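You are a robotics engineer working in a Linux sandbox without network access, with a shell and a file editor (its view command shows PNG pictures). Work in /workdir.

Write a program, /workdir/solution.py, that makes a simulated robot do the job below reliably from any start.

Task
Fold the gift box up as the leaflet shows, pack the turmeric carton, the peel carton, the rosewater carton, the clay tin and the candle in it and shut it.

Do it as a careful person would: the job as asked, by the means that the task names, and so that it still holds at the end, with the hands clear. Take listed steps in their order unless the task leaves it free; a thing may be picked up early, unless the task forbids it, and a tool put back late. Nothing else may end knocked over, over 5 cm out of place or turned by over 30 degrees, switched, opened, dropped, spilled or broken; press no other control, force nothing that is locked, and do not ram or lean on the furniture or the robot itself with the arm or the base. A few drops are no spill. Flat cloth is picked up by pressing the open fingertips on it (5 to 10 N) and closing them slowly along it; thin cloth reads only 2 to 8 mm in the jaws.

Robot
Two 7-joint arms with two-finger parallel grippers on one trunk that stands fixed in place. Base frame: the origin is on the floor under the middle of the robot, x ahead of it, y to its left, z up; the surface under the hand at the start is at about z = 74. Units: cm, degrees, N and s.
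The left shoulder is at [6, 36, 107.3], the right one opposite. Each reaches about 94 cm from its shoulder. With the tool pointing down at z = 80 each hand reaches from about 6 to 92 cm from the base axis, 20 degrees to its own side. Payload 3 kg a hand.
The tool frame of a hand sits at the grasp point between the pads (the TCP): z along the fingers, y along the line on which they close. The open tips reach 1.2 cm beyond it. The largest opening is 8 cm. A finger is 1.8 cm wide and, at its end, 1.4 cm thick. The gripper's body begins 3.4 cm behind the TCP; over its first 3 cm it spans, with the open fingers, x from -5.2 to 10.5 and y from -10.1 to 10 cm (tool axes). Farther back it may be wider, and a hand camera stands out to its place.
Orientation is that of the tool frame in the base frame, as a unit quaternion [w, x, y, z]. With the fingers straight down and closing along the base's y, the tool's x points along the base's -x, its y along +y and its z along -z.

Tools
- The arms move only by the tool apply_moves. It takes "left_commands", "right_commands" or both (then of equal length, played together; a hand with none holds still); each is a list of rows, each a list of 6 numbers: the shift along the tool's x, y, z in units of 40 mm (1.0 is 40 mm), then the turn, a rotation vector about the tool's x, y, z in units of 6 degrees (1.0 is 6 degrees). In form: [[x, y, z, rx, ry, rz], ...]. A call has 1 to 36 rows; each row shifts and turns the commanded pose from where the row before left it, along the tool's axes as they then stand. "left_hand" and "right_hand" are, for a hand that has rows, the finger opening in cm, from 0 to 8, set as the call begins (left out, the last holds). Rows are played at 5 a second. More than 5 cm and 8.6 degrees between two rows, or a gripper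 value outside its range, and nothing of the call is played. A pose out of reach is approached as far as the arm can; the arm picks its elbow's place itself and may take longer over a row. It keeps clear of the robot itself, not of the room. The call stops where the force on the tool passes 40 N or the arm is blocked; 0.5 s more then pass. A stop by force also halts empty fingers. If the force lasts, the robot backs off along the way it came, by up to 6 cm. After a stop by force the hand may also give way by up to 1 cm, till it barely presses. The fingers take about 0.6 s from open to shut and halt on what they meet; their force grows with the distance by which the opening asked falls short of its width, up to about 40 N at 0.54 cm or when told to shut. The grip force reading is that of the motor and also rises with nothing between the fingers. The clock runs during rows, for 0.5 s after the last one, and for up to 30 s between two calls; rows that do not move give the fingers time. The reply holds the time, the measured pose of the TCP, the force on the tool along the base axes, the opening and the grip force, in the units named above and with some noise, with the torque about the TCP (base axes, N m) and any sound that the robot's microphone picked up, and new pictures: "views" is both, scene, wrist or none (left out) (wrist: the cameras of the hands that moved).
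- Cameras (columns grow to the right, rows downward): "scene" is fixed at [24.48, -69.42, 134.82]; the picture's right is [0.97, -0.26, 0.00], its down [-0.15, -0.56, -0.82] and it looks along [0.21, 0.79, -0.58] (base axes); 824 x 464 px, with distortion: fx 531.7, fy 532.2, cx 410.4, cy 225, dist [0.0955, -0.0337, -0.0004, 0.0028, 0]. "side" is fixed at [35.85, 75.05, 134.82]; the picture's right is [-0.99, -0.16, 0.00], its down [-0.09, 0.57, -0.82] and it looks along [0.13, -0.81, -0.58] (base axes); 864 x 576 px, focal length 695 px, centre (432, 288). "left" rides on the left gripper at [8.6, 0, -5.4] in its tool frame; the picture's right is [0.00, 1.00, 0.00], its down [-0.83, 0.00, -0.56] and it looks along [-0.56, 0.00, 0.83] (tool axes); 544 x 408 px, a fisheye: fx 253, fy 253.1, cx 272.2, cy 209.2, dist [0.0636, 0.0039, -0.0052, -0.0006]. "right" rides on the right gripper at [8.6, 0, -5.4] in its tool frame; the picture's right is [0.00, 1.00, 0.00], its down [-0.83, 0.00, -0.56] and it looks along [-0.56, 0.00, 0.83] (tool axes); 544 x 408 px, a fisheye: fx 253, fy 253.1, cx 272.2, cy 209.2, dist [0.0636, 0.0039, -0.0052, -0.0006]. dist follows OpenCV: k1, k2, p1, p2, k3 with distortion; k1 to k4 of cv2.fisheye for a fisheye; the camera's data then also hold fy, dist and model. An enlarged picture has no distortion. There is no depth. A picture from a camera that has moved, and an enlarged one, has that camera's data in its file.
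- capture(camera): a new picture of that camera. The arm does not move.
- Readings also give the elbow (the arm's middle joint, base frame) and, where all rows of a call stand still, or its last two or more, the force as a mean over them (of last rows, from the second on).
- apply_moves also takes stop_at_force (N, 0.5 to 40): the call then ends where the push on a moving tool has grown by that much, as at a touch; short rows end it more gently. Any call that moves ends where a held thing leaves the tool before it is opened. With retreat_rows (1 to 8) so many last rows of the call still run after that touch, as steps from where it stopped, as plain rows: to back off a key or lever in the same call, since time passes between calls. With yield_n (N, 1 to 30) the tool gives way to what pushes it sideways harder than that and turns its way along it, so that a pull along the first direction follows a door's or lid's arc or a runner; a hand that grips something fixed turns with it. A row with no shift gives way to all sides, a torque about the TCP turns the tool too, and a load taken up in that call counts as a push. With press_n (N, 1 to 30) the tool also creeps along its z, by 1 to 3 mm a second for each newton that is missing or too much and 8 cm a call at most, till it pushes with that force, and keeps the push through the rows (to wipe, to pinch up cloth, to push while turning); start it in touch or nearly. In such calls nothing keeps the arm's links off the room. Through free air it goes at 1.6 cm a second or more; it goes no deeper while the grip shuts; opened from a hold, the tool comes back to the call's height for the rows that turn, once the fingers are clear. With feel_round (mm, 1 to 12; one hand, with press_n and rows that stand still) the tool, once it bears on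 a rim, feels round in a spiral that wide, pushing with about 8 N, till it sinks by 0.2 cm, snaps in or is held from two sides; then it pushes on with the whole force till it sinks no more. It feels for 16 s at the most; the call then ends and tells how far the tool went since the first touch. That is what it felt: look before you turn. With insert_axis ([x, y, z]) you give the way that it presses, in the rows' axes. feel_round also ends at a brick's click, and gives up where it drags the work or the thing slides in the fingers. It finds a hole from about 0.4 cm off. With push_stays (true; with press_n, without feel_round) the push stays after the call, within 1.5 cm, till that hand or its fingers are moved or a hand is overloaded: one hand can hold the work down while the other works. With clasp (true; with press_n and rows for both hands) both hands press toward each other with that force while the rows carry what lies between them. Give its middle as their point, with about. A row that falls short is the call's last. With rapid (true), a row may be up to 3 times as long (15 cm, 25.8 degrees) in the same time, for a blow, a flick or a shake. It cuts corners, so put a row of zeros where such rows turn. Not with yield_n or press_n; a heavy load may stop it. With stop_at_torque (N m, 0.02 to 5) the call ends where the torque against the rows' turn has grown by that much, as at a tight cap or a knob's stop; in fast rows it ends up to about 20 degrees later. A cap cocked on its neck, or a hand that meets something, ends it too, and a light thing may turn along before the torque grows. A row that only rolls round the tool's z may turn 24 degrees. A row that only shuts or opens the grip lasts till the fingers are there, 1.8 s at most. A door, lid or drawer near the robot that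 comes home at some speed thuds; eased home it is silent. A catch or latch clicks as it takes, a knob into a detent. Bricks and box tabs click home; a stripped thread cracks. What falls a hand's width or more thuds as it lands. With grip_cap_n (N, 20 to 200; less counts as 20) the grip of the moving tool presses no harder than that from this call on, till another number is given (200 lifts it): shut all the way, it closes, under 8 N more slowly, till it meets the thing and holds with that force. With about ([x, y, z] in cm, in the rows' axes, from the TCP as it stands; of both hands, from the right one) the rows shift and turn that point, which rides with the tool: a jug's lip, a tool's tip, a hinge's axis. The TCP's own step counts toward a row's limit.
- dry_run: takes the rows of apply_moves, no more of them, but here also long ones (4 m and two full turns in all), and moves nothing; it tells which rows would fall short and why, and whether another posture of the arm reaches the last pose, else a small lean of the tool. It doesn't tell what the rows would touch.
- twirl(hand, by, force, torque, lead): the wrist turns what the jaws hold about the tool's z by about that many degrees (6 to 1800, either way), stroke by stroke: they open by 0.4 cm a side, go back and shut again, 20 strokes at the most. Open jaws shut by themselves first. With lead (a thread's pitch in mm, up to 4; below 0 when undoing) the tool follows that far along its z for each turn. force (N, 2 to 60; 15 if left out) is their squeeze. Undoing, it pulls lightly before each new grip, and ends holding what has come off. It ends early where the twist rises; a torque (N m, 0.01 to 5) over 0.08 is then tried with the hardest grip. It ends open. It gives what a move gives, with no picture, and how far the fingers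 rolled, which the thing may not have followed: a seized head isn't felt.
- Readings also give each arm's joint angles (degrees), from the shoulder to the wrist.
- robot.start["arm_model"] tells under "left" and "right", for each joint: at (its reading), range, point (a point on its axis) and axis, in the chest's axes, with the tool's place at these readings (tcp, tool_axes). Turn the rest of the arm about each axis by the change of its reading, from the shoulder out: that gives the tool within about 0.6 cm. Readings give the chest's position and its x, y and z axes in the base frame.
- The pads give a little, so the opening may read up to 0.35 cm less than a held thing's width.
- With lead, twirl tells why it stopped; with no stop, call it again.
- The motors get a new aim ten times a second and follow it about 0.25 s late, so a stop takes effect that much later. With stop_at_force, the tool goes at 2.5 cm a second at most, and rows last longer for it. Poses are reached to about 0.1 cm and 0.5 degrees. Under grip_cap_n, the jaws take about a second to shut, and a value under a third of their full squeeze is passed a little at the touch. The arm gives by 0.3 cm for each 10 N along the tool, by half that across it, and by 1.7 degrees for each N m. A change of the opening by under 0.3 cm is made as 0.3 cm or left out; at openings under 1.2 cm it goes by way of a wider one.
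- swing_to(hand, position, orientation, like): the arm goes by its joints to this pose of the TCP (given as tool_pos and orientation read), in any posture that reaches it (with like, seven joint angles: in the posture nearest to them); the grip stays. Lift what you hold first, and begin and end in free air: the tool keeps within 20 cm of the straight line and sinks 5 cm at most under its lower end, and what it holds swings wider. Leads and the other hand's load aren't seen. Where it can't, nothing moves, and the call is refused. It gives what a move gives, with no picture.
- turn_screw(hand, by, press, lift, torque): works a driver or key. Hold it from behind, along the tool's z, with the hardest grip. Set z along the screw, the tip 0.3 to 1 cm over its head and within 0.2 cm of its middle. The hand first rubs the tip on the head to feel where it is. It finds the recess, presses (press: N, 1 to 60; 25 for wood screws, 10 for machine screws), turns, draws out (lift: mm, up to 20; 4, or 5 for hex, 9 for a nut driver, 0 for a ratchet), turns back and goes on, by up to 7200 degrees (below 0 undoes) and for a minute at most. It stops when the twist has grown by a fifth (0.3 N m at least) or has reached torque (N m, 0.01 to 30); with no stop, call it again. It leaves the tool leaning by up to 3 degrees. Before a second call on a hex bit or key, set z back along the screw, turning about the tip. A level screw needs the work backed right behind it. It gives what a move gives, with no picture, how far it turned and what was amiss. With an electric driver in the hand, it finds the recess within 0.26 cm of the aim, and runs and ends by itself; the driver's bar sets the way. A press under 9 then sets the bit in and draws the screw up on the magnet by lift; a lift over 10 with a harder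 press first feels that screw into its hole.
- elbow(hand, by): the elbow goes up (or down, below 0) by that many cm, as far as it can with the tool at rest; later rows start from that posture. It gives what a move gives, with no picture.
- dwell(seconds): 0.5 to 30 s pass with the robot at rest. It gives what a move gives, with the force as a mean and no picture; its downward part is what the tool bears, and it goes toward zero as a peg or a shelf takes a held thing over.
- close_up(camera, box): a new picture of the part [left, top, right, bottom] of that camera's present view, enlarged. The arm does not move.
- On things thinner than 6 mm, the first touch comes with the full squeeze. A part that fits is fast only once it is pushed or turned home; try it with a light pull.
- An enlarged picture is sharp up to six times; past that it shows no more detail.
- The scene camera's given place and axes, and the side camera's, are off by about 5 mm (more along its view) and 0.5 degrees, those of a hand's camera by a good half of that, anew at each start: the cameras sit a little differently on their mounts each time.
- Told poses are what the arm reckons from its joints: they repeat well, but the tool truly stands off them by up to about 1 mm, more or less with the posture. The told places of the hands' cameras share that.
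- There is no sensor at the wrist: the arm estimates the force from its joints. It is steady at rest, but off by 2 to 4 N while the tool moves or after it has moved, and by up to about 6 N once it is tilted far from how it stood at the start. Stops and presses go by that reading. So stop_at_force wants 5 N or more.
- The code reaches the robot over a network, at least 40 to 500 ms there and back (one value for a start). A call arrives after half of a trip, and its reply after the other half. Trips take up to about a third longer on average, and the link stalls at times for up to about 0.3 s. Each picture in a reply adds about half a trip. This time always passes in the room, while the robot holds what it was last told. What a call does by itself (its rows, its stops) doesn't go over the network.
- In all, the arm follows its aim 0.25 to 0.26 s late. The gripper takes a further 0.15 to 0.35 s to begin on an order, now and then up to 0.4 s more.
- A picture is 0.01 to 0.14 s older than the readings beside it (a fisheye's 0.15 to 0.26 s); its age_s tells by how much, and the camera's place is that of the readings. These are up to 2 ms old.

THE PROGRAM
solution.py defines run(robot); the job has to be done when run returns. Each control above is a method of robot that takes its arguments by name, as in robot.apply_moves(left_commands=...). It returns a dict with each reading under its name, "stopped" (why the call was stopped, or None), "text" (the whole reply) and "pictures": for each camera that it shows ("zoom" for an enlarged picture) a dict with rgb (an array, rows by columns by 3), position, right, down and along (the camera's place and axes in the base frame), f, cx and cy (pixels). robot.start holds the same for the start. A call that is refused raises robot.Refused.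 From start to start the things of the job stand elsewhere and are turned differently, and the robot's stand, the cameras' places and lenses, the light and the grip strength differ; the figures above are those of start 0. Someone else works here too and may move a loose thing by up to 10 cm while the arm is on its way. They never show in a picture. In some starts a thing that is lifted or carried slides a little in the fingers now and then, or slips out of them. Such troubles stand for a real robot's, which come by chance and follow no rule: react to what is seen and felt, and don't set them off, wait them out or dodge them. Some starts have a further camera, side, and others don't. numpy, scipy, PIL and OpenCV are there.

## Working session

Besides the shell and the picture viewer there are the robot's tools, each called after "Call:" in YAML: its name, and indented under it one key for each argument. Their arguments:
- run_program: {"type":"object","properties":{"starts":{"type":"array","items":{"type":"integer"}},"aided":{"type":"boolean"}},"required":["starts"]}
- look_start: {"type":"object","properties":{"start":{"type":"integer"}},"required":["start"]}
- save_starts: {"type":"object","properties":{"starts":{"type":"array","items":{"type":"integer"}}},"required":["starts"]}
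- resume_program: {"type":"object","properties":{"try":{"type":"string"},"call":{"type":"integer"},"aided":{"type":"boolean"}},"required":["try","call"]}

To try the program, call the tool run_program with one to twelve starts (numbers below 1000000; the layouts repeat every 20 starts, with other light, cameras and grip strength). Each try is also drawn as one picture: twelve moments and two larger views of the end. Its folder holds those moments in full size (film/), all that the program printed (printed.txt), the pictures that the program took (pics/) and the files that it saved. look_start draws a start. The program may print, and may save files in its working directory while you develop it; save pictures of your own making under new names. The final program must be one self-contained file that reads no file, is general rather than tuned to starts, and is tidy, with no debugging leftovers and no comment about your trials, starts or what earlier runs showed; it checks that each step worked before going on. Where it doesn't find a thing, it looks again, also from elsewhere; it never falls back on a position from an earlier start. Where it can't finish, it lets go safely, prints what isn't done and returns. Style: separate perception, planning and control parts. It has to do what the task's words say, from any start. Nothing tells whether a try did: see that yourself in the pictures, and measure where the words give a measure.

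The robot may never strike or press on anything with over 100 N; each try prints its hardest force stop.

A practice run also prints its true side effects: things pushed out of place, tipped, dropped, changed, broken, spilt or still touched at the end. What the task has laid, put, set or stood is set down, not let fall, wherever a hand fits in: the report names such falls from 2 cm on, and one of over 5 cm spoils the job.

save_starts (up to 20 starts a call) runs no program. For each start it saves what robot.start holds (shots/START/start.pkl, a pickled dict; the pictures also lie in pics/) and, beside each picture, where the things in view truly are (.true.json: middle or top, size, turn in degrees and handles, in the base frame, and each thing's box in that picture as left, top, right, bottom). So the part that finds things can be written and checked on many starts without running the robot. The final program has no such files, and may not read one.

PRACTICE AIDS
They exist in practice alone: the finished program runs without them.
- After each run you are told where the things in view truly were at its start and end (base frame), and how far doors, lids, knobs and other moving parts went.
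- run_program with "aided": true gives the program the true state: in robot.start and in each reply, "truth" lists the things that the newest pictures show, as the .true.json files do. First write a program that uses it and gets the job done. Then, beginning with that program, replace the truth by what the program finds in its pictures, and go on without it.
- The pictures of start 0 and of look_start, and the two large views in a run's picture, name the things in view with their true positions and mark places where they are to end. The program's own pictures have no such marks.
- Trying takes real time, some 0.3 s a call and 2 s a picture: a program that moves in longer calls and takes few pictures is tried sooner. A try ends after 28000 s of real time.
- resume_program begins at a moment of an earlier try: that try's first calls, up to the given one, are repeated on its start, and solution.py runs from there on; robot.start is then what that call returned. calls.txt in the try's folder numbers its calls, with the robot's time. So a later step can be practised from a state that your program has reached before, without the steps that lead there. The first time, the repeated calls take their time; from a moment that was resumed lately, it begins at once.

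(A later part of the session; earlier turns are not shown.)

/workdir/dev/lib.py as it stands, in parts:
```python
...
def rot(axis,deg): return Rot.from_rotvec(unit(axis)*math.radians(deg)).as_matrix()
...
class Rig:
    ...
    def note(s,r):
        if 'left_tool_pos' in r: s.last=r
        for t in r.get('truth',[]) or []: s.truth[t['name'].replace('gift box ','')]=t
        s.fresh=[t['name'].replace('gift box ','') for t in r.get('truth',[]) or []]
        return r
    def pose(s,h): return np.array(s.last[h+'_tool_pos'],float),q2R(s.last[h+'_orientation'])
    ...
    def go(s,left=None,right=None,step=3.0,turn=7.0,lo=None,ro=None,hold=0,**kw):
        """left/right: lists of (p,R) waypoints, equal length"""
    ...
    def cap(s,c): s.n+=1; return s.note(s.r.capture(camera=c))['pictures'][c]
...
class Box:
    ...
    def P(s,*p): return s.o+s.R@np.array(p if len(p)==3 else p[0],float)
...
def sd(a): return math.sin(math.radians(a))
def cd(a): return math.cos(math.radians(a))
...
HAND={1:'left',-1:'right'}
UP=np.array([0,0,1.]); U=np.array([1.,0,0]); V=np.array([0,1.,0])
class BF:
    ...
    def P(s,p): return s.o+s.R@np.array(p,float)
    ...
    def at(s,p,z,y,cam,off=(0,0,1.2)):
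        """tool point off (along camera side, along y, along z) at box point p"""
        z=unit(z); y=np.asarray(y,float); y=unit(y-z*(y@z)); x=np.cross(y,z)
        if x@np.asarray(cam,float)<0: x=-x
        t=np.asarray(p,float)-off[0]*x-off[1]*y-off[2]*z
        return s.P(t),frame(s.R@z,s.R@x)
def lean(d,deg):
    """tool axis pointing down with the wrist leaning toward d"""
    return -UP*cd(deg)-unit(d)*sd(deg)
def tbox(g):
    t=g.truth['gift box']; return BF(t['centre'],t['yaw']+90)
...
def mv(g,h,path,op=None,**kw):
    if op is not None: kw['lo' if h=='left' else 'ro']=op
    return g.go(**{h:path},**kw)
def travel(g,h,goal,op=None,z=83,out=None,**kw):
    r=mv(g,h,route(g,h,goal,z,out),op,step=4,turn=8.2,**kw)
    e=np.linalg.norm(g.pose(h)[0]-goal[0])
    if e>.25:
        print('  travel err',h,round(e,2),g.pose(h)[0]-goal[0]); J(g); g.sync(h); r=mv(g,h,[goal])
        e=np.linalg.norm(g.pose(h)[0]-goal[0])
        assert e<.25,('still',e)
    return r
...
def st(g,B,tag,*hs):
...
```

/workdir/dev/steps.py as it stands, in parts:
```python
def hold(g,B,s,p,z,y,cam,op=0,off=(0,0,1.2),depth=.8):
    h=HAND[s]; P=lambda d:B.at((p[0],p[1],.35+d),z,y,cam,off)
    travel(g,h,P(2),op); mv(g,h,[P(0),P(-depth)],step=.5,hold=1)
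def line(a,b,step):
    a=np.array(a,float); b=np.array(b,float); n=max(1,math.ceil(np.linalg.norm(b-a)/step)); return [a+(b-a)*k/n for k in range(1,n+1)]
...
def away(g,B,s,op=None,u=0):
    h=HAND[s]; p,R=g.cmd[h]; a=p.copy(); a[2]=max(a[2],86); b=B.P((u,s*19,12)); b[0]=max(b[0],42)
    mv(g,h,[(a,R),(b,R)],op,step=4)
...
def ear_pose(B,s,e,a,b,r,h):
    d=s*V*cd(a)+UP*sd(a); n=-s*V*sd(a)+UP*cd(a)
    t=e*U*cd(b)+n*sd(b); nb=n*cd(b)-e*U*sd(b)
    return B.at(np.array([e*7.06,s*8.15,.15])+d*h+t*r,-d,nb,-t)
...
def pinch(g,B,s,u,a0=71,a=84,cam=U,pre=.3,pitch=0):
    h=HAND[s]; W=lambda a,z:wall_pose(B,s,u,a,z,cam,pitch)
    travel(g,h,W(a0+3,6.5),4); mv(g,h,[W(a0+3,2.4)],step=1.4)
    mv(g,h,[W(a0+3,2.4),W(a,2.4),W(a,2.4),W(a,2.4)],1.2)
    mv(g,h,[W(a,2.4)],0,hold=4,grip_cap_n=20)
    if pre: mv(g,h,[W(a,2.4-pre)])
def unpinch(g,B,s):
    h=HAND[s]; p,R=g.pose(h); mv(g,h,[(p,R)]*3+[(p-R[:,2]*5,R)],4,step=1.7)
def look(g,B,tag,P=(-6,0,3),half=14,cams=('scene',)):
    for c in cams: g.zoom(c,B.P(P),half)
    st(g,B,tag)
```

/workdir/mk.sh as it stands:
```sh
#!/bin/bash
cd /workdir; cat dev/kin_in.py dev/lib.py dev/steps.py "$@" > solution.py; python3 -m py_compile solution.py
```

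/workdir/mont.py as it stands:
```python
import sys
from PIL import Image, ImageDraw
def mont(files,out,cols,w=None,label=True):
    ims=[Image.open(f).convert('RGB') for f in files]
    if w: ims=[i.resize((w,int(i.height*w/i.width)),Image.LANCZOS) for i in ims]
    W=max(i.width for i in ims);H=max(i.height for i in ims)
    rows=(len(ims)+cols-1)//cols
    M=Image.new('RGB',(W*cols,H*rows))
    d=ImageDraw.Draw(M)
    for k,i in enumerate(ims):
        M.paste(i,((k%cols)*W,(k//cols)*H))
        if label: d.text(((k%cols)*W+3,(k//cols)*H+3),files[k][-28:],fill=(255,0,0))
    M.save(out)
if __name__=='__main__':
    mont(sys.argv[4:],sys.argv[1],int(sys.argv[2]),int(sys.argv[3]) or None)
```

```bash
cd /workdir; cat > dev/e22.py <<'E'
def run(robot):
    g=Rig(robot); g.cap('scene'); B=tbox(g); B=BF((45.22,0.28),-8.2)
    pinch(g,B,1,4.3,a=80,pitch=20); st(g,B,'pinch','left')
    h='right'; w=10.05; c=np.array((-7.4,-1,0)); o=-U
    T=lambda r,z,tl=2.4:B.at(c+o*r+UP*z,lean(o,tl),o,-V,(0,4,1.2))
    travel(g,h,T(w+.4,1.5),8)
    mv(g,h,[T(*q) for q in line((w+.4,1.5),(w+.4,.2),.4)+line((w+.4,.2),(w+.35,0),.1)+line((w+.35,0),(w-.1,0),.06)],hold=1); st(g,B,'edge',h,'left')
    path=[T(w-.1-.25*min(z,1)-z*z/(2*w),z) for z in np.arange(.1,2.05,.1)]
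    mv(g,h,path); st(g,B,'lift',h,'left')
    path=[T((w-.45)*cd(a)-.01*(a-12),(w-.45)*sd(a)-.15,2.4+12*(a-12)/48) for a in np.arange(14,60.1,3)]
    mv(g,h,path); st(g,B,'lifted',h,'left'); look(g,B,'z')
    p,R=g.cmd[h]; mv(g,h,[(p-B.R@U*3,R),(p-B.R@U*5+UP*2,R)],step=1); st(g,B,'off',h,'left'); look(g,B,'z')
E
./mk.sh dev/e22.py
```

```text
(no output)
```

Call:
resume_program:
  try: "026_start3"
  call: 73
  aided: true

```text
start 3: the program ran to its end; ended at 282 s after 13 calls; force stops 0; side effects: kit box left side is still touched; picture: runs/028_start3/film.png
truly, at the start (base frame, cm): gift box middle [45.1, -0.8, 74.1], turned -96.0 degrees; turmeric carton middle [51.7, 15.2, 74.9], turned -16.0 degrees; gift box inside top [45.3, -0.8, 74.3], turned -96.0 degrees; peel carton middle [40.9, 24.1, 74.9], turned 159.0 degrees; rosewater carton middle [50.3, 22.2, 74.9], turned 11.0 degrees; clay tin middle [43.6, -24.2, 74.8], turned 99.0 degrees; candle middle [56.2, -21.9, 74.8], turned -135.0 degrees; gift box left side middle [46.2, 9.8, 74.1], turned to -0.0 degrees (shut 90.0, open 0.0); gift box left front ear middle [36.3, 10.7, 74.1], turned to -0.0 degrees (shut 90.0, open 0.0); gift box left back ear middle [55.9, 8.8, 74.1], turned to 0.0 degrees (shut 90.0, open 0.0); gift box right back ear middle [53.8, -12.2, 74.1], turned to 0.0 degrees (shut 90.0, open 0.0); gift box right side middle [44.1, -11.3, 74.1], turned to -0.0 degrees (shut 90.0, open 0.0); gift box right lid wing middle [63.5, -12.2, 74.1], turned to 0.0 degrees (shut 90.0, open 0.0); gift box right front ear middle [34.2, -10.3, 74.1], turned to -0.0 degrees (shut 90.0, open 0.0); gift box left lid wing middle [65.4, 6.8, 74.1], turned to 0.0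 degrees (shut 90.0, open 0.0); gift box front wall middle [35.4, 0.2, 74.1], turned to -0.0 degrees (shut 90.0, open 0.0)
truly, at the end (base frame, cm): gift box middle [45.4, 0.3, 74.2], turned -98.0 degrees; turmeric carton middle [51.7, 15.2, 74.9], turned -16.0 degrees; gift box inside top [45.6, 0.3, 74.3], turned -98.0 degrees; peel carton middle [40.9, 24.1, 74.9], turned 159.0 degrees; rosewater carton middle [50.3, 22.2, 74.9], turned 11.0 degrees; clay tin middle [43.6, -24.2, 74.8], turned 99.0 degrees; candle middle [56.2, -21.9, 74.8], turned -135.0 degrees; gift box left back ear middle [53.7, 5.2, 77.0], turned to 81.2 degrees (shut 90.0, open 0.0); gift box left side middle [46.6, 8.8, 76.5], turned to 79.5 degrees (shut 90.0, open 0.0); gift box back wall middle [55.1, -1.0, 74.1], turned to 0.0 degrees (shut 90.0, open 0.0); gift box right front ear middle [37.2, -4.9, 77.4], turned to 83.3 degrees (shut 90.0, open 0.0); gift box wall top middle [33.0, 2.1, 74.2], turned to 0.3 degrees (shut 90.0, open 0.0); gift box inner wall middle [30.3, 2.5, 74.2], turned to 0.4 degrees (shut 90.0, open 0.0); gift box left front ear middle [38.3, 7.3, 77.0], turned to 71.3 degrees (shut 90.0, open 0.0); gift box front wall middle [35.7, 1.7, 74.2], turned to -0.0 degrees (shut 90.0, open 0.0); gift box left lid wing middle [66.0, 7.1, 74.2], turned to 0.0 degrees (shut 90.0, open 0.0)
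truly, parts that move: gift box left side turns from 90 (shut) to 0 (open) degrees: -0 at the start, -0 to 79.7 on the way, 79.5 at the end; gift box left front ear turns from 90 (shut) to 0 (open) degrees: -0 at the start, -0 to 71.3 on the way, 71.3 at the end; gift box left back ear turns from 90 (shut) to 0 (open) degrees: 0 at the start, 0 to 81.2 on the way, 81.2 at the end; gift box right back ear turns from 90 (shut) to 0 (open) degrees: 0 at the start, 0 to 86.5 on the way, 86.3 at the end; gift box right side turns from 90 (shut) to 0 (open) degrees: -0 at the start, -0 to 68.8 on the way, 68.8 at the end; gift box right lid wing turns from 90 (shut) to 0 (open) degrees: 0 at the start, 0 to 0 on the way, 0 at the end; gift box right front ear turns from 90 (shut) to 0 (open) degrees: -0 at the start, -0 to 83.3 on the way, 83.3 at the end; gift box left lid wing turns from 90 (shut) to 0 (open) degrees: 0 at the start, 0 to 0 on the way, 0 at the end
[6 263s] pinch: L t(4.38 8.63 2.66) e(0.07 0.12 0.44)0 F(-5.1 2.4 12.2) o0.29 | lbe=81 lfe=71 ls=80 rbe=86 rs=69 | box(-0.0 0.0 0.1) y0 t0 
[8 271s] edge: R t(-13.34 -0.99 0.30) e(0.02 0.01 0.13)0 F(-0.7 -0.5 0.4) o7.99 L t(4.46 8.64 2.61) e(0.16 0.13 0.39)1 F(-1.5 0.7 8.9) o0.29 | lbe=81 lfe=71 ls=79 rfe=83 | box(0.2 0.0 0.1) y0 t0 
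[9 276s] lift: R t(-12.96 -0.91 2.29) e(-0.05 0.09 0.12)0 F(-3.4 -0.6 -1.4) o7.99 L t(4.58 8.69 2.61) e(0.27 0.18 0.39)0 F(1.3 1.3 8.8) o0.29 | fw=7 iw=4 lbe=81 lfe=71 ls=80 rfe=83 wt=5 | box(0.3 0.1 0.1) y0 t0 
  LINK (2.8, 'L5.9', 'L8.26') 10
[10 280s] lifted: R t(-7.89 -0.95 9.25) e(0.10 0.05 0.19)0 F(2.0 -0.5 0.2) o7.99 L t(4.51 8.69 2.64) e(0.20 0.18 0.42)0 F(-0.3 1.0 8.9) o0.29 | lbe=81 lfe=71 ls=80 rfe=83 rs=69 | box(0.2 0.0 0.1) y0 t0 
[11 280s] z: | lbe=81 lfe=71 ls=80 rfe=83 rs=69 | box(0.2 0.0 0.2) y0 t0 
[12 282s] off: R t(-12.81 -0.95 11.21) e(0.18 0.05 0.15)0 F(1.8 0.2 -0.1) o7.99 L t(4.50 8.69 2.63) e(0.19 0.18 0.41)0 F(-1.0 1.3 8.2) o0.29 | lbe=81 lfe=71 ls=80 rfe=83 | box(0.2 0.0 0.1) y0 t0 
[13 282s] z: | lbe=81 lfe=71 ls=80 rfe=83 | box(0.2 0.0 0.1) y0 t0
```

```bash
cd /workdir; cat >> dev/steps.py <<'E'
def turned(B,pose,about,axis,deg):
    """pose turned about a box-frame axis; deg follows the right-hand rule in box coordinates"""
    Q=B.R@rot(axis,deg)@B.R.T; o=B.P(about); return o+Q@(pose[0]-o),Q@pose[1]
def front(g,B,s,v=4.5,log=True):
    """s: worker's side"""
    h=HAND[s]; k=HAND[-s]; held=g.cmd[k]; tilt=lambda d:turned(B,held,(7.4,0,0),V,d)
    F=lambda x,z,op,tl=15:B.at((-7.4+x,s*v,.15+z),lean(-U,tl),U,s*V,(0,op/2+1.35,1.2))
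    mv(g,k,[tilt(6)],turn=2); st(g,B,'tilt',k)
    travel(g,h,F(-11.5,1.0,0),0)
    mv(g,h,[F(-10.2,1.0,0)],step=.5); st(g,B,'edge',h,k)
    g.go(**{h:[F(-9.8,1.4,0),F(-9.4,2,0)],k:[tilt(3),tilt(0)]},step=.3,turn=1.5); st(g,B,'down',h,k)
    mv(g,h,[F(x,z,0) for x,z in((-8.3,3.6),(-6.5,5.3),(-4.3,6.6))],step=.7); st(g,B,'up',h,k)
    mv(g,h,[F(-4.3,6.6,2.6)]*3+[F(x,z,2.6) for x,z in((-1.5,7.1),(.8,7))],2.6,step=.7); st(g,B,'up',h,k); look(g,B,'z')
    mv(g,h,[F(x,z,2.6) for x,z in((2.6,6.4),(3.6,5.4),(3.7,4.5))],step=.5); st(g,B,'over',h,k); look(g,B,'z')
    mv(g,h,[F(3.8,3.2,2.6,7),F(3.8,2,2.6,0)],step=.4); st(g,B,'in',h,k); look(g,B,'z')
    unpinch(g,B,-s); st(g,B,'free',h)
    mv(g,h,[F(3.8,2,2.6,0)]+[F(2.1,2,.9,0)]*6,0,grip_cap_n=30,step=.5); st(g,B,'click',h); look(g,B,'z')
    p,R=g.cmd[h]; mv(g,h,[(p,R)]*3+[(p+UP*6,R)],4,step=1.5); look(g,B,'z')
E
cat > dev/e23.py <<'E'
def run(robot):
    g=Rig(robot); g.cap('scene'); B=BF((45.22,0.28),-8.2)
    pinch(g,B,1,4.3,a=80,pitch=20); st(g,B,'pinch','left')
    front(g,B,-1)
E
./mk.sh dev/e23.py
```

```text
(no output)
```

Call:
resume_program:
  try: "026_start3"
  call: 73
  aided: true

```text
start 3: the program ran to its end; ended at 290 s after 22 calls; force stops 3, the hardest at 50 N; side effects: none; picture: runs/029_start3/film.png
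truly, at the start (base frame, cm): gift box middle [45.1, -0.8, 74.1], turned -96.0 degrees; turmeric carton middle [51.7, 15.2, 74.9], turned -16.0 degrees; gift box inside top [45.3, -0.8, 74.3], turned -96.0 degrees; peel carton middle [40.9, 24.1, 74.9], turned 159.0 degrees; rosewater carton middle [50.3, 22.2, 74.9], turned 11.0 degrees; clay tin middle [43.6, -24.2, 74.8], turned 99.0 degrees; candle middle [56.2, -21.9, 74.8], turned -135.0 degrees; gift box left side middle [46.2, 9.8, 74.1], turned to -0.0 degrees (shut 90.0, open 0.0); gift box left front ear middle [36.3, 10.7, 74.1], turned to -0.0 degrees (shut 90.0, open 0.0); gift box left back ear middle [55.9, 8.8, 74.1], turned to 0.0 degrees (shut 90.0, open 0.0); gift box right back ear middle [53.8, -12.2, 74.1], turned to 0.0 degrees (shut 90.0, open 0.0); gift box right side middle [44.1, -11.3, 74.1], turned to -0.0 degrees (shut 90.0, open 0.0); gift box right lid wing middle [63.5, -12.2, 74.1], turned to 0.0 degrees (shut 90.0, open 0.0); gift box right front ear middle [34.2, -10.3, 74.1], turned to -0.0 degrees (shut 90.0, open 0.0); gift box left lid wing middle [65.4, 6.8, 74.1], turned to 0.0 degrees (shut 90.0, open 0.0); gift box front wall middle [35.4, 0.2, 74.1], turned to -0.0 degrees (shut 90.0, open 0.0)
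truly, at the end (base frame, cm): gift box middle [46.8, 0.0, 74.2], turned -96.0 degrees; turmeric carton middle [51.7, 15.2, 74.9], turned -16.0 degrees; gift box inside top [47.0, 0.0, 74.3], turned -96.0 degrees; peel carton middle [40.9, 24.1, 74.9], turned 159.0 degrees; rosewater carton middle [50.3, 22.2, 74.9], turned 11.0 degrees; clay tin middle [43.6, -24.2, 74.8], turned 99.0 degrees; candle middle [56.2, -21.9, 74.8], turned -135.0 degrees; gift box left back ear middle [54.9, 5.5, 77.3], turned to 81.2 degrees (shut 90.0, open 0.0); gift box inner wall middle [36.3, 1.1, 80.6], turned to 1.3 degrees (shut 90.0, open 0.0); gift box left side middle [47.8, 8.9, 76.4], turned to 71.4 degrees (shut 90.0, open 0.0); gift box right front ear middle [39.1, -5.4, 77.4], turned to 89.0 degrees (shut 90.0, open 0.0); gift box wall top middle [36.1, 1.2, 77.9], turned to 48.2 degrees (shut 90.0, open 0.0); gift box front wall middle [37.7, 1.0, 75.9], turned to 45.6 degrees (shut 90.0, open 0.0); gift box back wall middle [56.6, -1.1, 74.2], turned to -0.0 degrees (shut 90.0, open 0.0); gift box right side middle [45.8, -8.9, 76.4], turned to 71.0 degrees (shut 90.0, open 0.0); gift box left front ear middle [39.8, 7.0, 77.3], turned to 76.4 degrees (shut 90.0, open 0.0)
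truly, parts that move: gift box left side turns from 90 (shut) to 0 (open) degrees: -0 at the start, -0 to 86 on the way, 71.4 at the end; gift box left front ear turns from 90 (shut) to 0 (open) degrees: -0 at the start, -0 to 101.6 on the way, 76.4 at the end; gift box left back ear turns from 90 (shut) to 0 (open) degrees: 0 at the start, 0 to 81.2 on the way, 81.2 at the end; gift box right back ear turns from 90 (shut) to 0 (open) degrees: 0 at the start, 0 to 86.5 on the way, 86.3 at the end; gift box right side turns from 90 (shut) to 0 (open) degrees: -0 at the start, -0 to 82.9 on the way, 71 at the end; gift box right lid wing turns from 90 (shut) to 0 (open) degrees: 0 at the start, 0 to 0 on the way, 0 at the end; gift box right front ear turns from 90 (shut) to 0 (open) degrees: -0 at the start, -0 to 115.9 on the way, 89 at the end; gift box left lid wing turns from 90 (shut) to 0 (open) degrees: 0 at the start, 0 to 0 on the way, 0 at the end
-0.08 0.02 0.04)0 F(-2.5 -3.9 1.6) o0.0 L t(4.53 8.64 2.65) e(0.23 0.13 0.43)0 F(1.4 -1.0 8.8) o0.29 | fw=10 iw=6 lbe=81 lfe=71 ls=80 rfe=83 wt=6 | box(0.3 0.1 0.2) y0 t0 
[11 274s] up: R t(-13.04 -4.50 6.47) e(-0.04 -0.00 0.07)0 F(-0.7 -1.0 1.6) o0.0 L t(4.61 8.75 2.64) e(0.30 0.24 0.42)1 F(2.9 0.4 8.2) o0.29 | fw=22 iw=14 lbe=81 lfe=71 ls=80 rfe=83 wt=53 | box(0.4 0.1 0.1) y1 t0 
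[12 277s] up: R t(-9.05 -4.48 6.57) e(0.11 0.02 0.11)0 F(-1.9 1.2 0.2) o2.58 L t(4.59 8.73 2.64) e(0.29 0.22 0.42)1 F(1.7 0.2 8.4) o0.29 | fw=51 iw=10 lbe=81 lfe=79 ls=80 rfe=83 rs=69 wt=78 | box(0.5 0.1 0.1) y1 t0 
[13 277s] z: | fw=51 iw=10 lbe=81 lfe=79 ls=80 rfe=83 rs=69 wt=78 | box(0.5 0.1 0.1) y1 t0 
  STOP stopped in row 9 (right hand): the force on the tool passed its limit at 49 N (t [ 0.4 -0.2 -0.4] [ 1.6 -1.6  6.5]
[14 280s] over: R t(-6.01 -4.40 5.69) e(0.00 0.00 0.00)0 F(1.8 -1.4 6.5) o2.62 L t(4.60 8.69 2.66) e(0.00 0.00 0.00)0 F(0.4 -0.1 -0.4) o0.29 | fw=77 iw=8 lbe=81 lfe=99 ls=81 rfe=113 rs=74 wt=79 | box(0.5 0.1 0.2) y1 t0 ['stops so far: 1, the hardest at 49 N']
[15 280s] z: | fw=77 iw=8 lbe=81 lfe=100 ls=81 rfe=114 rs=74 wt=79 | box(0.5 0.1 0.1) y1 t0 ['stops so far: 1, the hardest at 49 N']
  STOP stopped in row 5 (right hand): the force on the tool passed its limit at 50 N (t [ 0.  -0.5 -1.1] [2.3 0.2 5.1]
[16 282s] in: R t(-5.65 -4.32 5.72) e(0.00 0.00 0.00)0 F(2.2 0.5 5.1) o2.62 L t(4.59 8.66 2.66) e(0.00 0.00 0.00)0 F(0.1 -0.5 -1.1) o0.29 | fw=81 iw=9 lbe=81 lfe=102 ls=81 rfe=116 rs=76 wt=76 | box(0.4 0.1 0.2) y1 t0 ['stops so far: 2, the hardest at 50 N']
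[17 282s] z: | fw=81 iw=9 lbe=81 lfe=101 ls=81 rfe=116 rs=76 wt=76 | box(0.4 0.1 0.1) y1 t0 ['stops so far: 2, the hardest at 50 N']
[18 284s] free: R t(-5.67 -4.33 5.69) e(-0.02 -0.01 -0.03)0 F(1.4 -0.6 5.9) o2.62 | fw=81 iw=9 lbe=81 lfe=102 ls=82 rfe=116 rs=76 wt=77 | box(0.4 0.1 0.1) y1 t0 ['stops so far: 2, the hardest at 50 N']
  STOP stopped in row 5 (right hand): the force on the tool passed its limit at 44 N (t [-1.2  0.4 -1.7] [1.9 0.3 5.1]
[19 286s] click: R t(-5.95 -4.29 5.40) e(0.00 0.00 0.00)0 F(1.8 0.6 5.1) o0.0 | fw=77 iw=4 lbe=81 lfe=97 ls=86 rfe=113 rs=82 wt=89 | box(0.8 0.1 0.1) y1 t0 ['stops so far: 3, the hardest at 50 N']
[20 286s] z: | fw=78 iw=5 lbe=81 lfe=98 ls=86 rfe=114 rs=83 wt=88 | box(0.9 0.1 0.1) y1 t0 ['stops so far: 3, the hardest at 50 N']
[22 290s] z: | fw=46 iw=1 lbe=81 lfe=76 ls=71 rfe=89 rs=71 wt=48 | box(1.6 -0.1 0.2) y2 t0 ['stops so far: 3, the hardest at 50 N']
```

```bash
cd /workdir; head -12 runs/029_start3/printed.txt | cut -c1-250; ls runs/029_start3/pics | grep png; tail -24 runs/029_start3/calls.txt | tr '\n' ';'; python3 mont.py v/a.png 3 560 $(ls runs/029_start3/pics/*zoom.png)
```

```text
[6 263s] pinch: L t(4.37 8.63 2.65) e(0.06 0.11 0.43)0 F(-4.2 3.0 11.6) o0.29 | lbe=81 lfe=71 ls=80 rbe=86 rs=69 | box(-0.0 0.0 0.1) y0 t0 
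[7 264s] tilt: L t(4.64 8.61 2.94) e(0.08 0.10 0.41)0 F(-3.7 4.0 10.5) o0.29 | bw=6 lbe=81 lfe=71 ls=80 rbe=86 rfe=83 rs=69 | box(0.1 0.0 0.9) y0 t6 
[9 269s] edge: R t(-18.78 -4.49 0.91) e(0.12 0.01 0.11)0 F(1.3 -1.6 2.3) o0.0 L t(4.66 8.58 2.92) e(0.11 0.07 0.39)0 F(-3.8 1.7 10.6) o0.29 | bw=5 lbe=81 lfe=71 ls=80 rfe=83 | box(0.1 0.0 0.8) y0 t5 
[10 271s] down: R t(-18.19 -4.48 1.84) e(-0.08 0.02 0.04)0 F(-2.5 -3.9 1.6) o0.0 L t(4.53 8.64 2.65) e(0.23 0.13 0.43)0 F(1.4 -1.0 8.8) o0.29 | fw=10 iw=6 lbe=81 lfe=71 ls=80 rfe=83 wt=6 | box(0.3 0.1 0.2) y0 t0 
[11 274s] up: R t(-13.04 -4.50 6.47) e(-0.04 -0.00 0.07)0 F(-0.7 -1.0 1.6) o0.0 L t(4.61 8.75 2.64) e(0.30 0.24 0.42)1 F(2.9 0.4 8.2) o0.29 | fw=22 iw=14 lbe=81 lfe=71 ls=80 rfe=83 wt=53 | box(0.4 0.1 0.1) y1 t0 
[12 277s] up: R t(-9.05 -4.48 6.57) e(0.11 0.02 0.11)0 F(-1.9 1.2 0.2) o2.58 L t(4.59 8.73 2.64) e(0.29 0.22 0.42)1 F(1.7 0.2 8.4) o0.29 | fw=51 iw=10 lbe=81 lfe=79 ls=80 rfe=83 rs=69 wt=78 | box(0.5 0.1 0.1) y1 t0 
[13 277s] z: | fw=51 iw=10 lbe=81 lfe=79 ls=80 rfe=83 rs=69 wt=78 | box(0.5 0.1 0.1) y1 t0 
  STOP stopped in row 9 (right hand): the force on the tool passed its limit at 49 N (t [ 0.4 -0.2 -0.4] [ 1.6 -1.6  6.5]
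[14 280s] over: R t(-6.01 -4.40 5.69) e(0.00 0.00 0.00)0 F(1.8 -1.4 6.5) o2.62 L t(4.60 8.69 2.66) e(0.00 0.00 0.00)0 F(0.4 -0.1 -0.4) o0.29 | fw=77 iw=8 lbe=81 lfe=99 ls=81 rfe=113 rs=74 wt=79 | box(0.5 0.1 0.2) y1 t0 ['stops so far: 1, the hardest 
[15 280s] z: | fw=77 iw=8 lbe=81 lfe=100 ls=81 rfe=114 rs=74 wt=79 | box(0.5 0.1 0.1) y1 t0 ['stops so far: 1, the hardest at 49 N']
  STOP stopped in row 5 (right hand): the force on the tool passed its limit at 50 N (t [ 0.  -0.5 -1.1] [2.3 0.2 5.1]
[16 282s] in: R t(-5.65 -4.32 5.72) e(0.00 0.00 0.00)0 F(2.2 0.5 5.1) o2.62 L t(4.59 8.66 2.66) e(0.00 0.00 0.00)0 F(0.1 -0.5 -1.1) o0.29 | fw=81 iw=9 lbe=81 lfe=102 ls=81 rfe=116 rs=76 wt=76 | box(0.4 0.1 0.2) y1 t0 ['stops so far: 2, the hardest at
104_scene.png
105_scene.png
118_zoom.png
120_zoom.png
122_zoom.png
126_zoom.png
128_zoom.png
72 251.4 s dwell;73 251.6 s capture;74 251.8 s capture;75 256.5 s apply_moves;76 257.7 s apply_moves;77 259.6 s apply_moves;78 261.9 s apply_moves;79 262.7 s apply_moves;80 264.0 s apply_moves;81 268.0 s apply_moves;82 269.3 s apply_moves;83 270.9 s apply_moves;84 273.8 s apply_moves;85 277.1 s apply_moves;86 277.2 s close_up;87 279.9 s apply_moves;88 280.0 s close_up;89 281.7 s apply_moves;90 281.8 s close_up;91 284.3 s apply_moves;92 285.9 s apply_moves;93 286.1 s close_up;94 289.7 s apply_moves;95 289.8 s close_up;
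```

View /workdir/v/a.png

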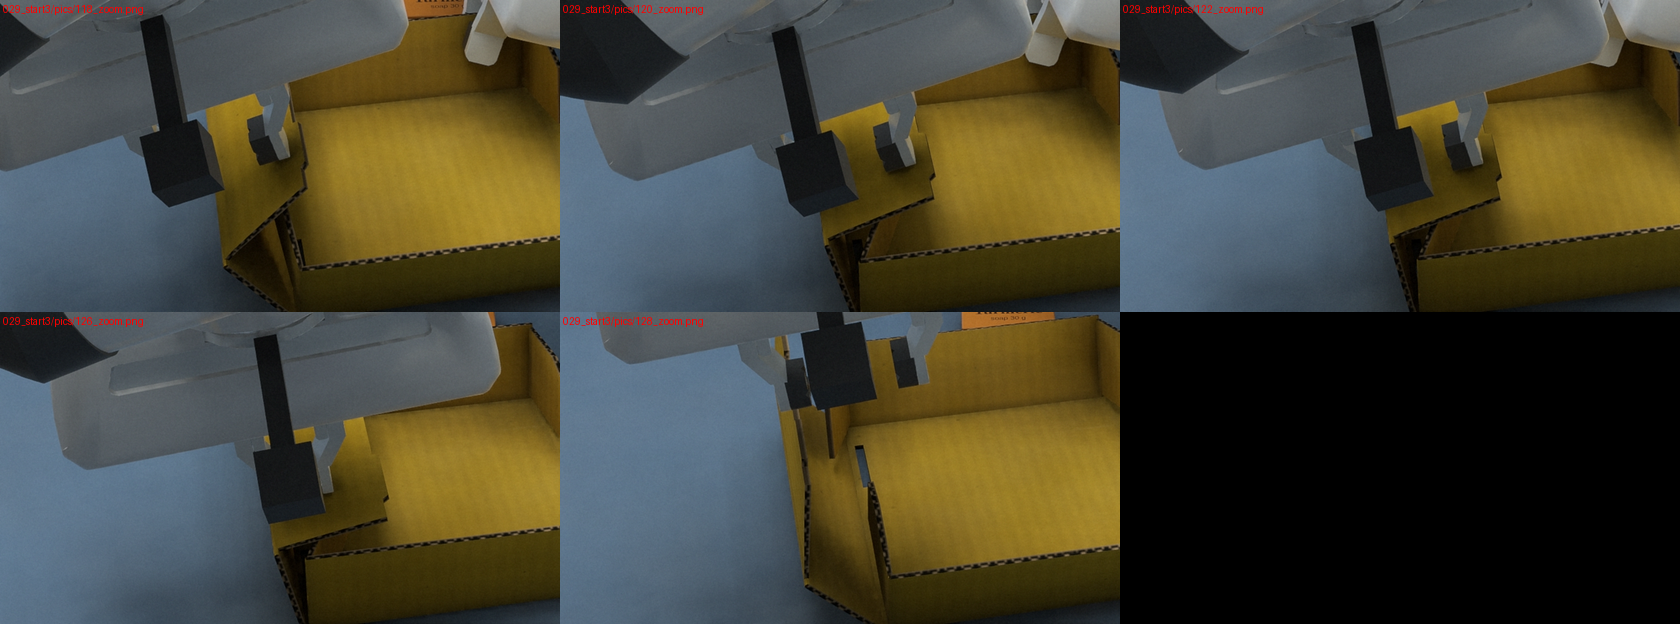

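```bash
cd /workdir; cat > dev/e24.py <<'E'
def press_over(g,B,s,top,wait,u=-2.6,r=3.7,tl=10):
    h=HAND[s]; c=np.array((u,s*8.15,0)); o=s*V; w=4.85
    X=lambda x,z:B.at(c+o*x+UP*z,lean(o,tl),np.cross(o,UP),o,(-.9,0,1.2))
    A=lambda a:X(r*cd(a)+.15*sd(a),.15+r*sd(a)-.15*cd(a)+.3*np.clip((a-150)/30,0,1))
    travel(g,h,X(4,3.6),0,z=81)
    mv(g,h,[A(a) for a in np.arange(80,141,6)],step=.6); st(g,B,'140',h)
    for a in range(150,top+1,10):
        mv(g,h,[A(a-5),A(a)],step=.25); st(g,B,str(a),h)
    if wait: g.note(g.r.dwell(seconds=wait)); st(g,B,'dwell',h)
    mv(g,h,[A(a) for a in np.arange(top,75,-12)]+[X(3.5,5)],step=1.2); away(g,B,s); g.cap('scene'); st(g,B,'off',h)
def run(robot):
    g=Rig(robot); B=BF((45.25,-0.68),-6)
    g.cmd['right']=(g.cmd['right'][0]-UP*1.0,g.cmd['right'][1])
    press_over(g,B,1,180,0)
    hold(g,B,1,(0,4.6),lean(V,15),U,V,depth=.85) if 0 else None
    press_over(g,B,1,180,10)
E
./mk.sh dev/e24.py
```

```text
(no output)
```

Call:
resume_program:
  try: "024_start3"
  call: 24
  aided: true

```text
start 3: the program ran to its end; ended at 130 s after 19 calls; force stops 0; side effects: kit box is still touched; picture: runs/030_start3/film.png
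truly, at the start (base frame, cm): gift box middle [45.1, -0.8, 74.1], turned -96.0 degrees; turmeric carton middle [51.7, 15.2, 74.9], turned -16.0 degrees; gift box inside top [45.3, -0.8, 74.3], turned -96.0 degrees; peel carton middle [40.9, 24.1, 74.9], turned 159.0 degrees; rosewater carton middle [50.3, 22.2, 74.9], turned 11.0 degrees; clay tin middle [43.6, -24.2, 74.8], turned 99.0 degrees; candle middle [56.2, -21.9, 74.8], turned -135.0 degrees; gift box left side middle [46.2, 9.8, 74.1], turned to -0.0 degrees (shut 90.0, open 0.0); gift box left front ear middle [36.3, 10.7, 74.1], turned to -0.0 degrees (shut 90.0, open 0.0); gift box left back ear middle [55.9, 8.8, 74.1], turned to 0.0 degrees (shut 90.0, open 0.0); gift box right back ear middle [53.8, -12.2, 74.1], turned to 0.0 degrees (shut 90.0, open 0.0); gift box right side middle [44.1, -11.3, 74.1], turned to -0.0 degrees (shut 90.0, open 0.0); gift box right lid wing middle [63.5, -12.2, 74.1], turned to 0.0 degrees (shut 90.0, open 0.0); gift box right front ear middle [34.2, -10.3, 74.1], turned to -0.0 degrees (shut 90.0, open 0.0); gift box left lid wing middle [65.4, 6.8, 74.1], turned to 0.0 degrees (shut 90.0, open 0.0); gift box front wall middle [35.4, 0.2, 74.1], turned to -0.0 degrees (shut 90.0, open 0.0)
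truly, at the end (base frame, cm): gift box middle [45.3, -0.8, 74.1], turned -96.0 degrees; turmeric carton middle [51.7, 15.2, 74.9], turned -16.0 degrees; peel carton middle [40.9, 24.1, 74.9], turned 159.0 degrees; rosewater carton middle [50.3, 22.2, 74.9], turned 11.0 degrees; clay tin middle [43.6, -24.2, 74.8], turned 99.0 degrees; candle middle [56.2, -21.9, 74.8], turned -135.0 degrees; gift box right side middle [44.4, -9.7, 76.4], turned to 70.6 degrees (shut 90.0, open 0.0); gift box right back ear middle [54.1, -10.7, 76.4], turned to -0.9 degrees (shut 90.0, open 0.0); gift box right front ear middle [34.5, -8.7, 76.4], turned to -0.9 degrees (shut 90.0, open 0.0); gift box front wall middle [35.5, 0.2, 74.2], turned to 0.0 degrees (shut 90.0, open 0.0); gift box back wall middle [55.1, -1.7, 74.1], turned to 0.0 degrees (shut 90.0, open 0.0); gift box left side middle [46.1, 7.2, 76.6], turned to 93.6 degrees (shut 90.0, open 0.0); gift box wall top middle [32.8, 0.5, 74.2], turned to -0.0 degrees (shut 90.0, open 0.0); gift box inner wall middle [30.1, 0.8, 74.2], turned to -0.0 degrees (shut 90.0, open 0.0); gift box left back ear middle [55.5, 7.9, 76.6], turned to -36.5 degrees (shut 90.0, open 0.0); gift box left front ear middle [36.7, 9.6, 76.6], turned to -30.2 degrees (shut 90.0, open 0.0)
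truly, parts that move: gift box left side turns from 90 (shut) to 0 (open) degrees: -0 at the start, -0 to 156.6 on the way, 93.6 at the end; gift box left front ear turns from 90 (shut) to 0 (open) degrees: -0 at the start, -55.4 to -0 on the way, -30.2 at the end; gift box left back ear turns from 90 (shut) to 0 (open) degrees: 0 at the start, -65.1 to 0 on the way, -36.5 at the end; gift box right back ear turns from 90 (shut) to 0 (open) degrees: 0 at the start, -0.9 to 0 on the way, -0.9 at the end; gift box right side turns from 90 (shut) to 0 (open) degrees: -0 at the start, -0 to 70.6 on the way, 70.6 at the end; gift box right lid wing turns from 90 (shut) to 0 (open) degrees: 0 at the start, 0 to 0 on the way, 0 at the end; gift box right front ear turns from 90 (shut) to 0 (open) degrees: -0 at the start, -0.9 to -0 on the way, -0.9 at the end; gift box left lid wing turns from 90 (shut) to 0 (open) degrees: 0 at the start, 0 to 0 on the way, 0 at the end
[2 92s] 140: L t(-2.58 6.41 2.60) e(0.01 0.11 0.11)0 F(-1.4 6.0 5.3) o0.0 | lbe=-4 lfe=-4 ls=137 rbe=-1 rfe=-1 rs=71 | box(0.1 -0.0 0.1) y0 t0 
[3 94s] 150: L t(-2.57 6.13 2.31) e(0.02 0.22 0.33)0 F(-3.0 9.9 11.2) o0.0 | lbe=-19 lfe=-19 ls=144 rbe=-1 rfe=-1 rs=71 | box(0.1 -0.0 0.1) y0 t0 
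[4 95s] 160: L t(-2.56 5.89 1.95) e(0.04 0.28 0.45)0 F(-3.5 11.3 14.4) o0.0 | lbe=-38 lfe=-38 ls=150 rbe=-1 rfe=-1 rs=71 | box(0.1 -0.0 0.1) y0 t0 
[5 96s] 170: L t(-2.57 5.69 1.64) e(0.04 0.27 0.65)0 F(-4.9 13.6 19.6) o0.0 | lbe=-61 lfe=-55 ls=156 rbe=-1 rfe=-1 rs=71 | box(0.1 -0.0 0.1) y0 t0 
[6 98s] 180: L t(-2.57 5.67 1.57) e(0.04 0.33 1.12)1 F(-7.6 15.3 33.7) o0.0 | lbe=-64 lfe=-55 ls=156 rbe=-1 rfe=-1 rs=71 | box(0.1 -0.0 0.1) y0 t0 
[9 102s] off: L t(0.01 18.74 10.78) e(0.01 -0.05 -0.04)0 F(-1.2 -0.0 -1.2) o0.0 | lbe=-32 lfe=-28 ls=90 rbe=-1 rfe=-1 rs=71 | box(0.1 -0.0 0.1) y0 t0 
[11 108s] 140: L t(-2.55 6.35 2.50) e(0.05 0.05 0.01)0 F(-0.3 2.9 0.9) o0.0 | lbe=-32 lfe=-28 ls=139 rbe=-1 rfe=-1 rs=71 | box(0.1 -0.0 0.1) y0 t0 
[12 110s] 150: L t(-2.55 6.02 2.09) e(0.06 0.11 0.11)0 F(-2.7 4.6 5.2) o0.0 | lbe=-36 lfe=-35 ls=147 rbe=-1 rfe=-1 rs=71 | box(0.1 -0.0 0.1) y0 t0 
[13 111s] 160: L t(-2.55 5.78 1.73) e(0.05 0.17 0.23)0 F(-4.6 6.9 9.9) o0.0 | lbe=-58 lfe=-55 ls=154 rbe=-1 rfe=-1 rs=71 | box(0.1 -0.0 0.1) y0 t0 
[14 113s] 170: L t(-2.53 5.71 1.62) e(0.08 0.29 0.63)0 F(-6.9 11.8 20.3) o0.0 | lbe=-62 lfe=-55 ls=156 rbe=-1 rfe=-1 rs=71 | box(0.1 -0.0 0.1) y0 t0 
[15 114s] 180: L t(-2.52 5.70 1.57) e(0.09 0.36 1.12)1 F(-9.3 15.8 33.9) o0.0 | lbe=-64 lfe=-55 ls=156 rbe=-1 rfe=-1 rs=71 | box(0.1 -0.0 0.1) y0 t0 
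[15 125s] dwell: L t(-2.47 5.65 1.57) e(0.14 0.31 1.12)1 F(-7.7 14.6 33.4) o0.0 | lbe=-65 lfe=-55 ls=157 rbe=-1 rfe=-1 rs=71 | box(0.1 -0.1 0.1) y0 t0 
[18 129s] off: L t(-0.01 18.73 10.70) e(-0.01 -0.06 -0.12)0 F(-0.4 -1.4 0.0) o0.0 | lbe=-36 lfe=-30 ls=94 rbe=-1 rfe=-1 rs=71 | box(0.1 -0.1 0.1) y0 t0
```

```bash
cd /workdir; cat >> dev/steps.py <<'E'
def press_over(g,B,s,top,wait,u=-2.6,r=3.7,tl=10):
    h=HAND[s]; c=np.array((u,s*8.15,0)); o=s*V; w=4.85
    X=lambda x,z:B.at(c+o*x+UP*z,lean(o,tl),np.cross(o,UP),o,(-.9,0,1.2))
    A=lambda a:X(r*cd(a)+.15*sd(a),.15+r*sd(a)-.15*cd(a))
    travel(g,h,X(4,3.6),0,z=81)
    mv(g,h,[A(a) for a in np.linspace(80,top,14)],step=.6)
    if wait: g.note(g.r.dwell(seconds=wait)); st(g,B,'dwell',h)
    mv(g,h,[A(a) for a in np.arange(top,75,-12)]+[X(3.5,5)],step=1.2); away(g,B,s); st(g,B,'off',h)
def ear3(g,B,s,e,b0=-10,top=152,wait=0,hh=2.5):
    h=HAND[s]; r=4.5 if e<0 else 4.1
    E=lambda b,z=hh,a=82:ear_pose(B,s,e,a,b,r,z)
    travel(g,h,E(b0,6.2,88),5,z=81); mv(g,h,[E(b0,hh,88)],step=1.3)
    mv(g,h,[E(b0,hh,88),E(b0),E(b0)]+[E(b) for b in np.linspace(b0,top,int((top-b0)/8.3)+2)[1:]],.6,turn=8.5); st(g,B,'ear',h)
    if wait: g.note(g.r.dwell(seconds=wait))
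    mv(g,h,[E(b,hh,86) for b in np.linspace(top,86,10)[1:]],turn=8.5)
    mv(g,h,[E(86,hh,86)]*3+[E(86,7,86)],3,step=1.5); st(g,B,'up',h)
def front(g,B,s,v=4.5,op=3.2,TL=28):
    """s: worker's side"""
    h=HAND[s]; k=HAND[-s]; held=g.cmd[k]; tilt=lambda d:turned(B,held,(7.4,0,0),V,d)
    F=lambda x,z,op,tl=15:B.at((-7.4+x,s*v,.15+z),lean(-U,tl),U,s*V,(0,op/2+1.35,1.2))
    O=lambda x,z,op,tl:B.at((-7.4+x,s*v,.15+z),lean(-U,tl),U,s*V,(0,-op/2,1.2))
    mv(g,k,[tilt(6)],turn=2)
    travel(g,h,F(-11.5,1.0,0),0)
    mv(g,h,[F(-10.2,1.0,0)],step=.5)
    g.go(**{h:[F(-9.8,1.4,0),F(-9.4,2,0)],k:[tilt(3),tilt(0)]},step=.3,turn=1.5)
    mv(g,h,[F(x,z,0) for x,z in((-8.4,3.9),(-6.6,6.0),(-3.7,7.9),(-1,8.5))],step=.7); st(g,B,'up',h,k)
    mv(g,h,[F(-7,7.5,0),F(-9.5,5.5,0,TL)],step=1.5); st(g,B,'off',h)
    mv(g,h,[F(-8,4,op,TL)]*3+[F(x,z,op,TL) for x,z in((-4.4,4),(-2,5.4),(.6,6))],op,step=.7); st(g,B,'up2',h,k)
    mv(g,h,[O(-.2,3.9,op,TL)],step=.5); st(g,B,'over',h,k); look(g,B,'z')
    mv(g,h,[O(-.2,3.5,op,14)],step=.3,turn=2); st(g,B,'in1',h,k)
    mv(g,h,[O(-.2,2.8,op,4),O(-.2,1.9,op,0)],step=.3,turn=2); st(g,B,'in',h,k); look(g,B,'z')
    unpinch(g,B,-s); st(g,B,'free',h)
    mv(g,h,[O(-.2,1.9,op,0)]+[O(-.2,1.9,.9,0)]*8,0,grip_cap_n=30,step=.5); st(g,B,'click',h)
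    p,R=g.cmd[h]; mv(g,h,[(p,R)]*3+[(p+UP*6,R)],4,step=1.5); look(g,B,'z')
E
cat > dev/e25.py <<'E'
def run(robot):
    g=Rig(robot); B=BF((45.3,-0.75),-6); g.cmd['right']=(g.cmd['right'][0]-UP*1.0,g.cmd['right'][1])
    away(g,B,-1)
    hold(g,B,1,(0,4.2),lean(V,8),U,V,depth=.7); st(g,B,'hold','left')
    press_over(g,B,-1,157,10); away(g,B,1)
    for s,b0 in((-1,-10),(1,-32)):
        hold(g,B,-s,(20,-s*9.5),lean(-s*V,10),U,-s*V,depth=.6); st(g,B,'hold',HAND[-s])
        ear3(g,B,s,1,b0,wait=10); ear3(g,B,s,-1,b0,wait=3); away(g,B,s); away(g,B,-s)
    g.cap('scene'); st(g,B,'ears'); print(g.truth['gift box'])
E
./mk.sh dev/e25.py; tail -1 runs/030_start3/calls.txt
```

```text
43 129.4 s capture
```

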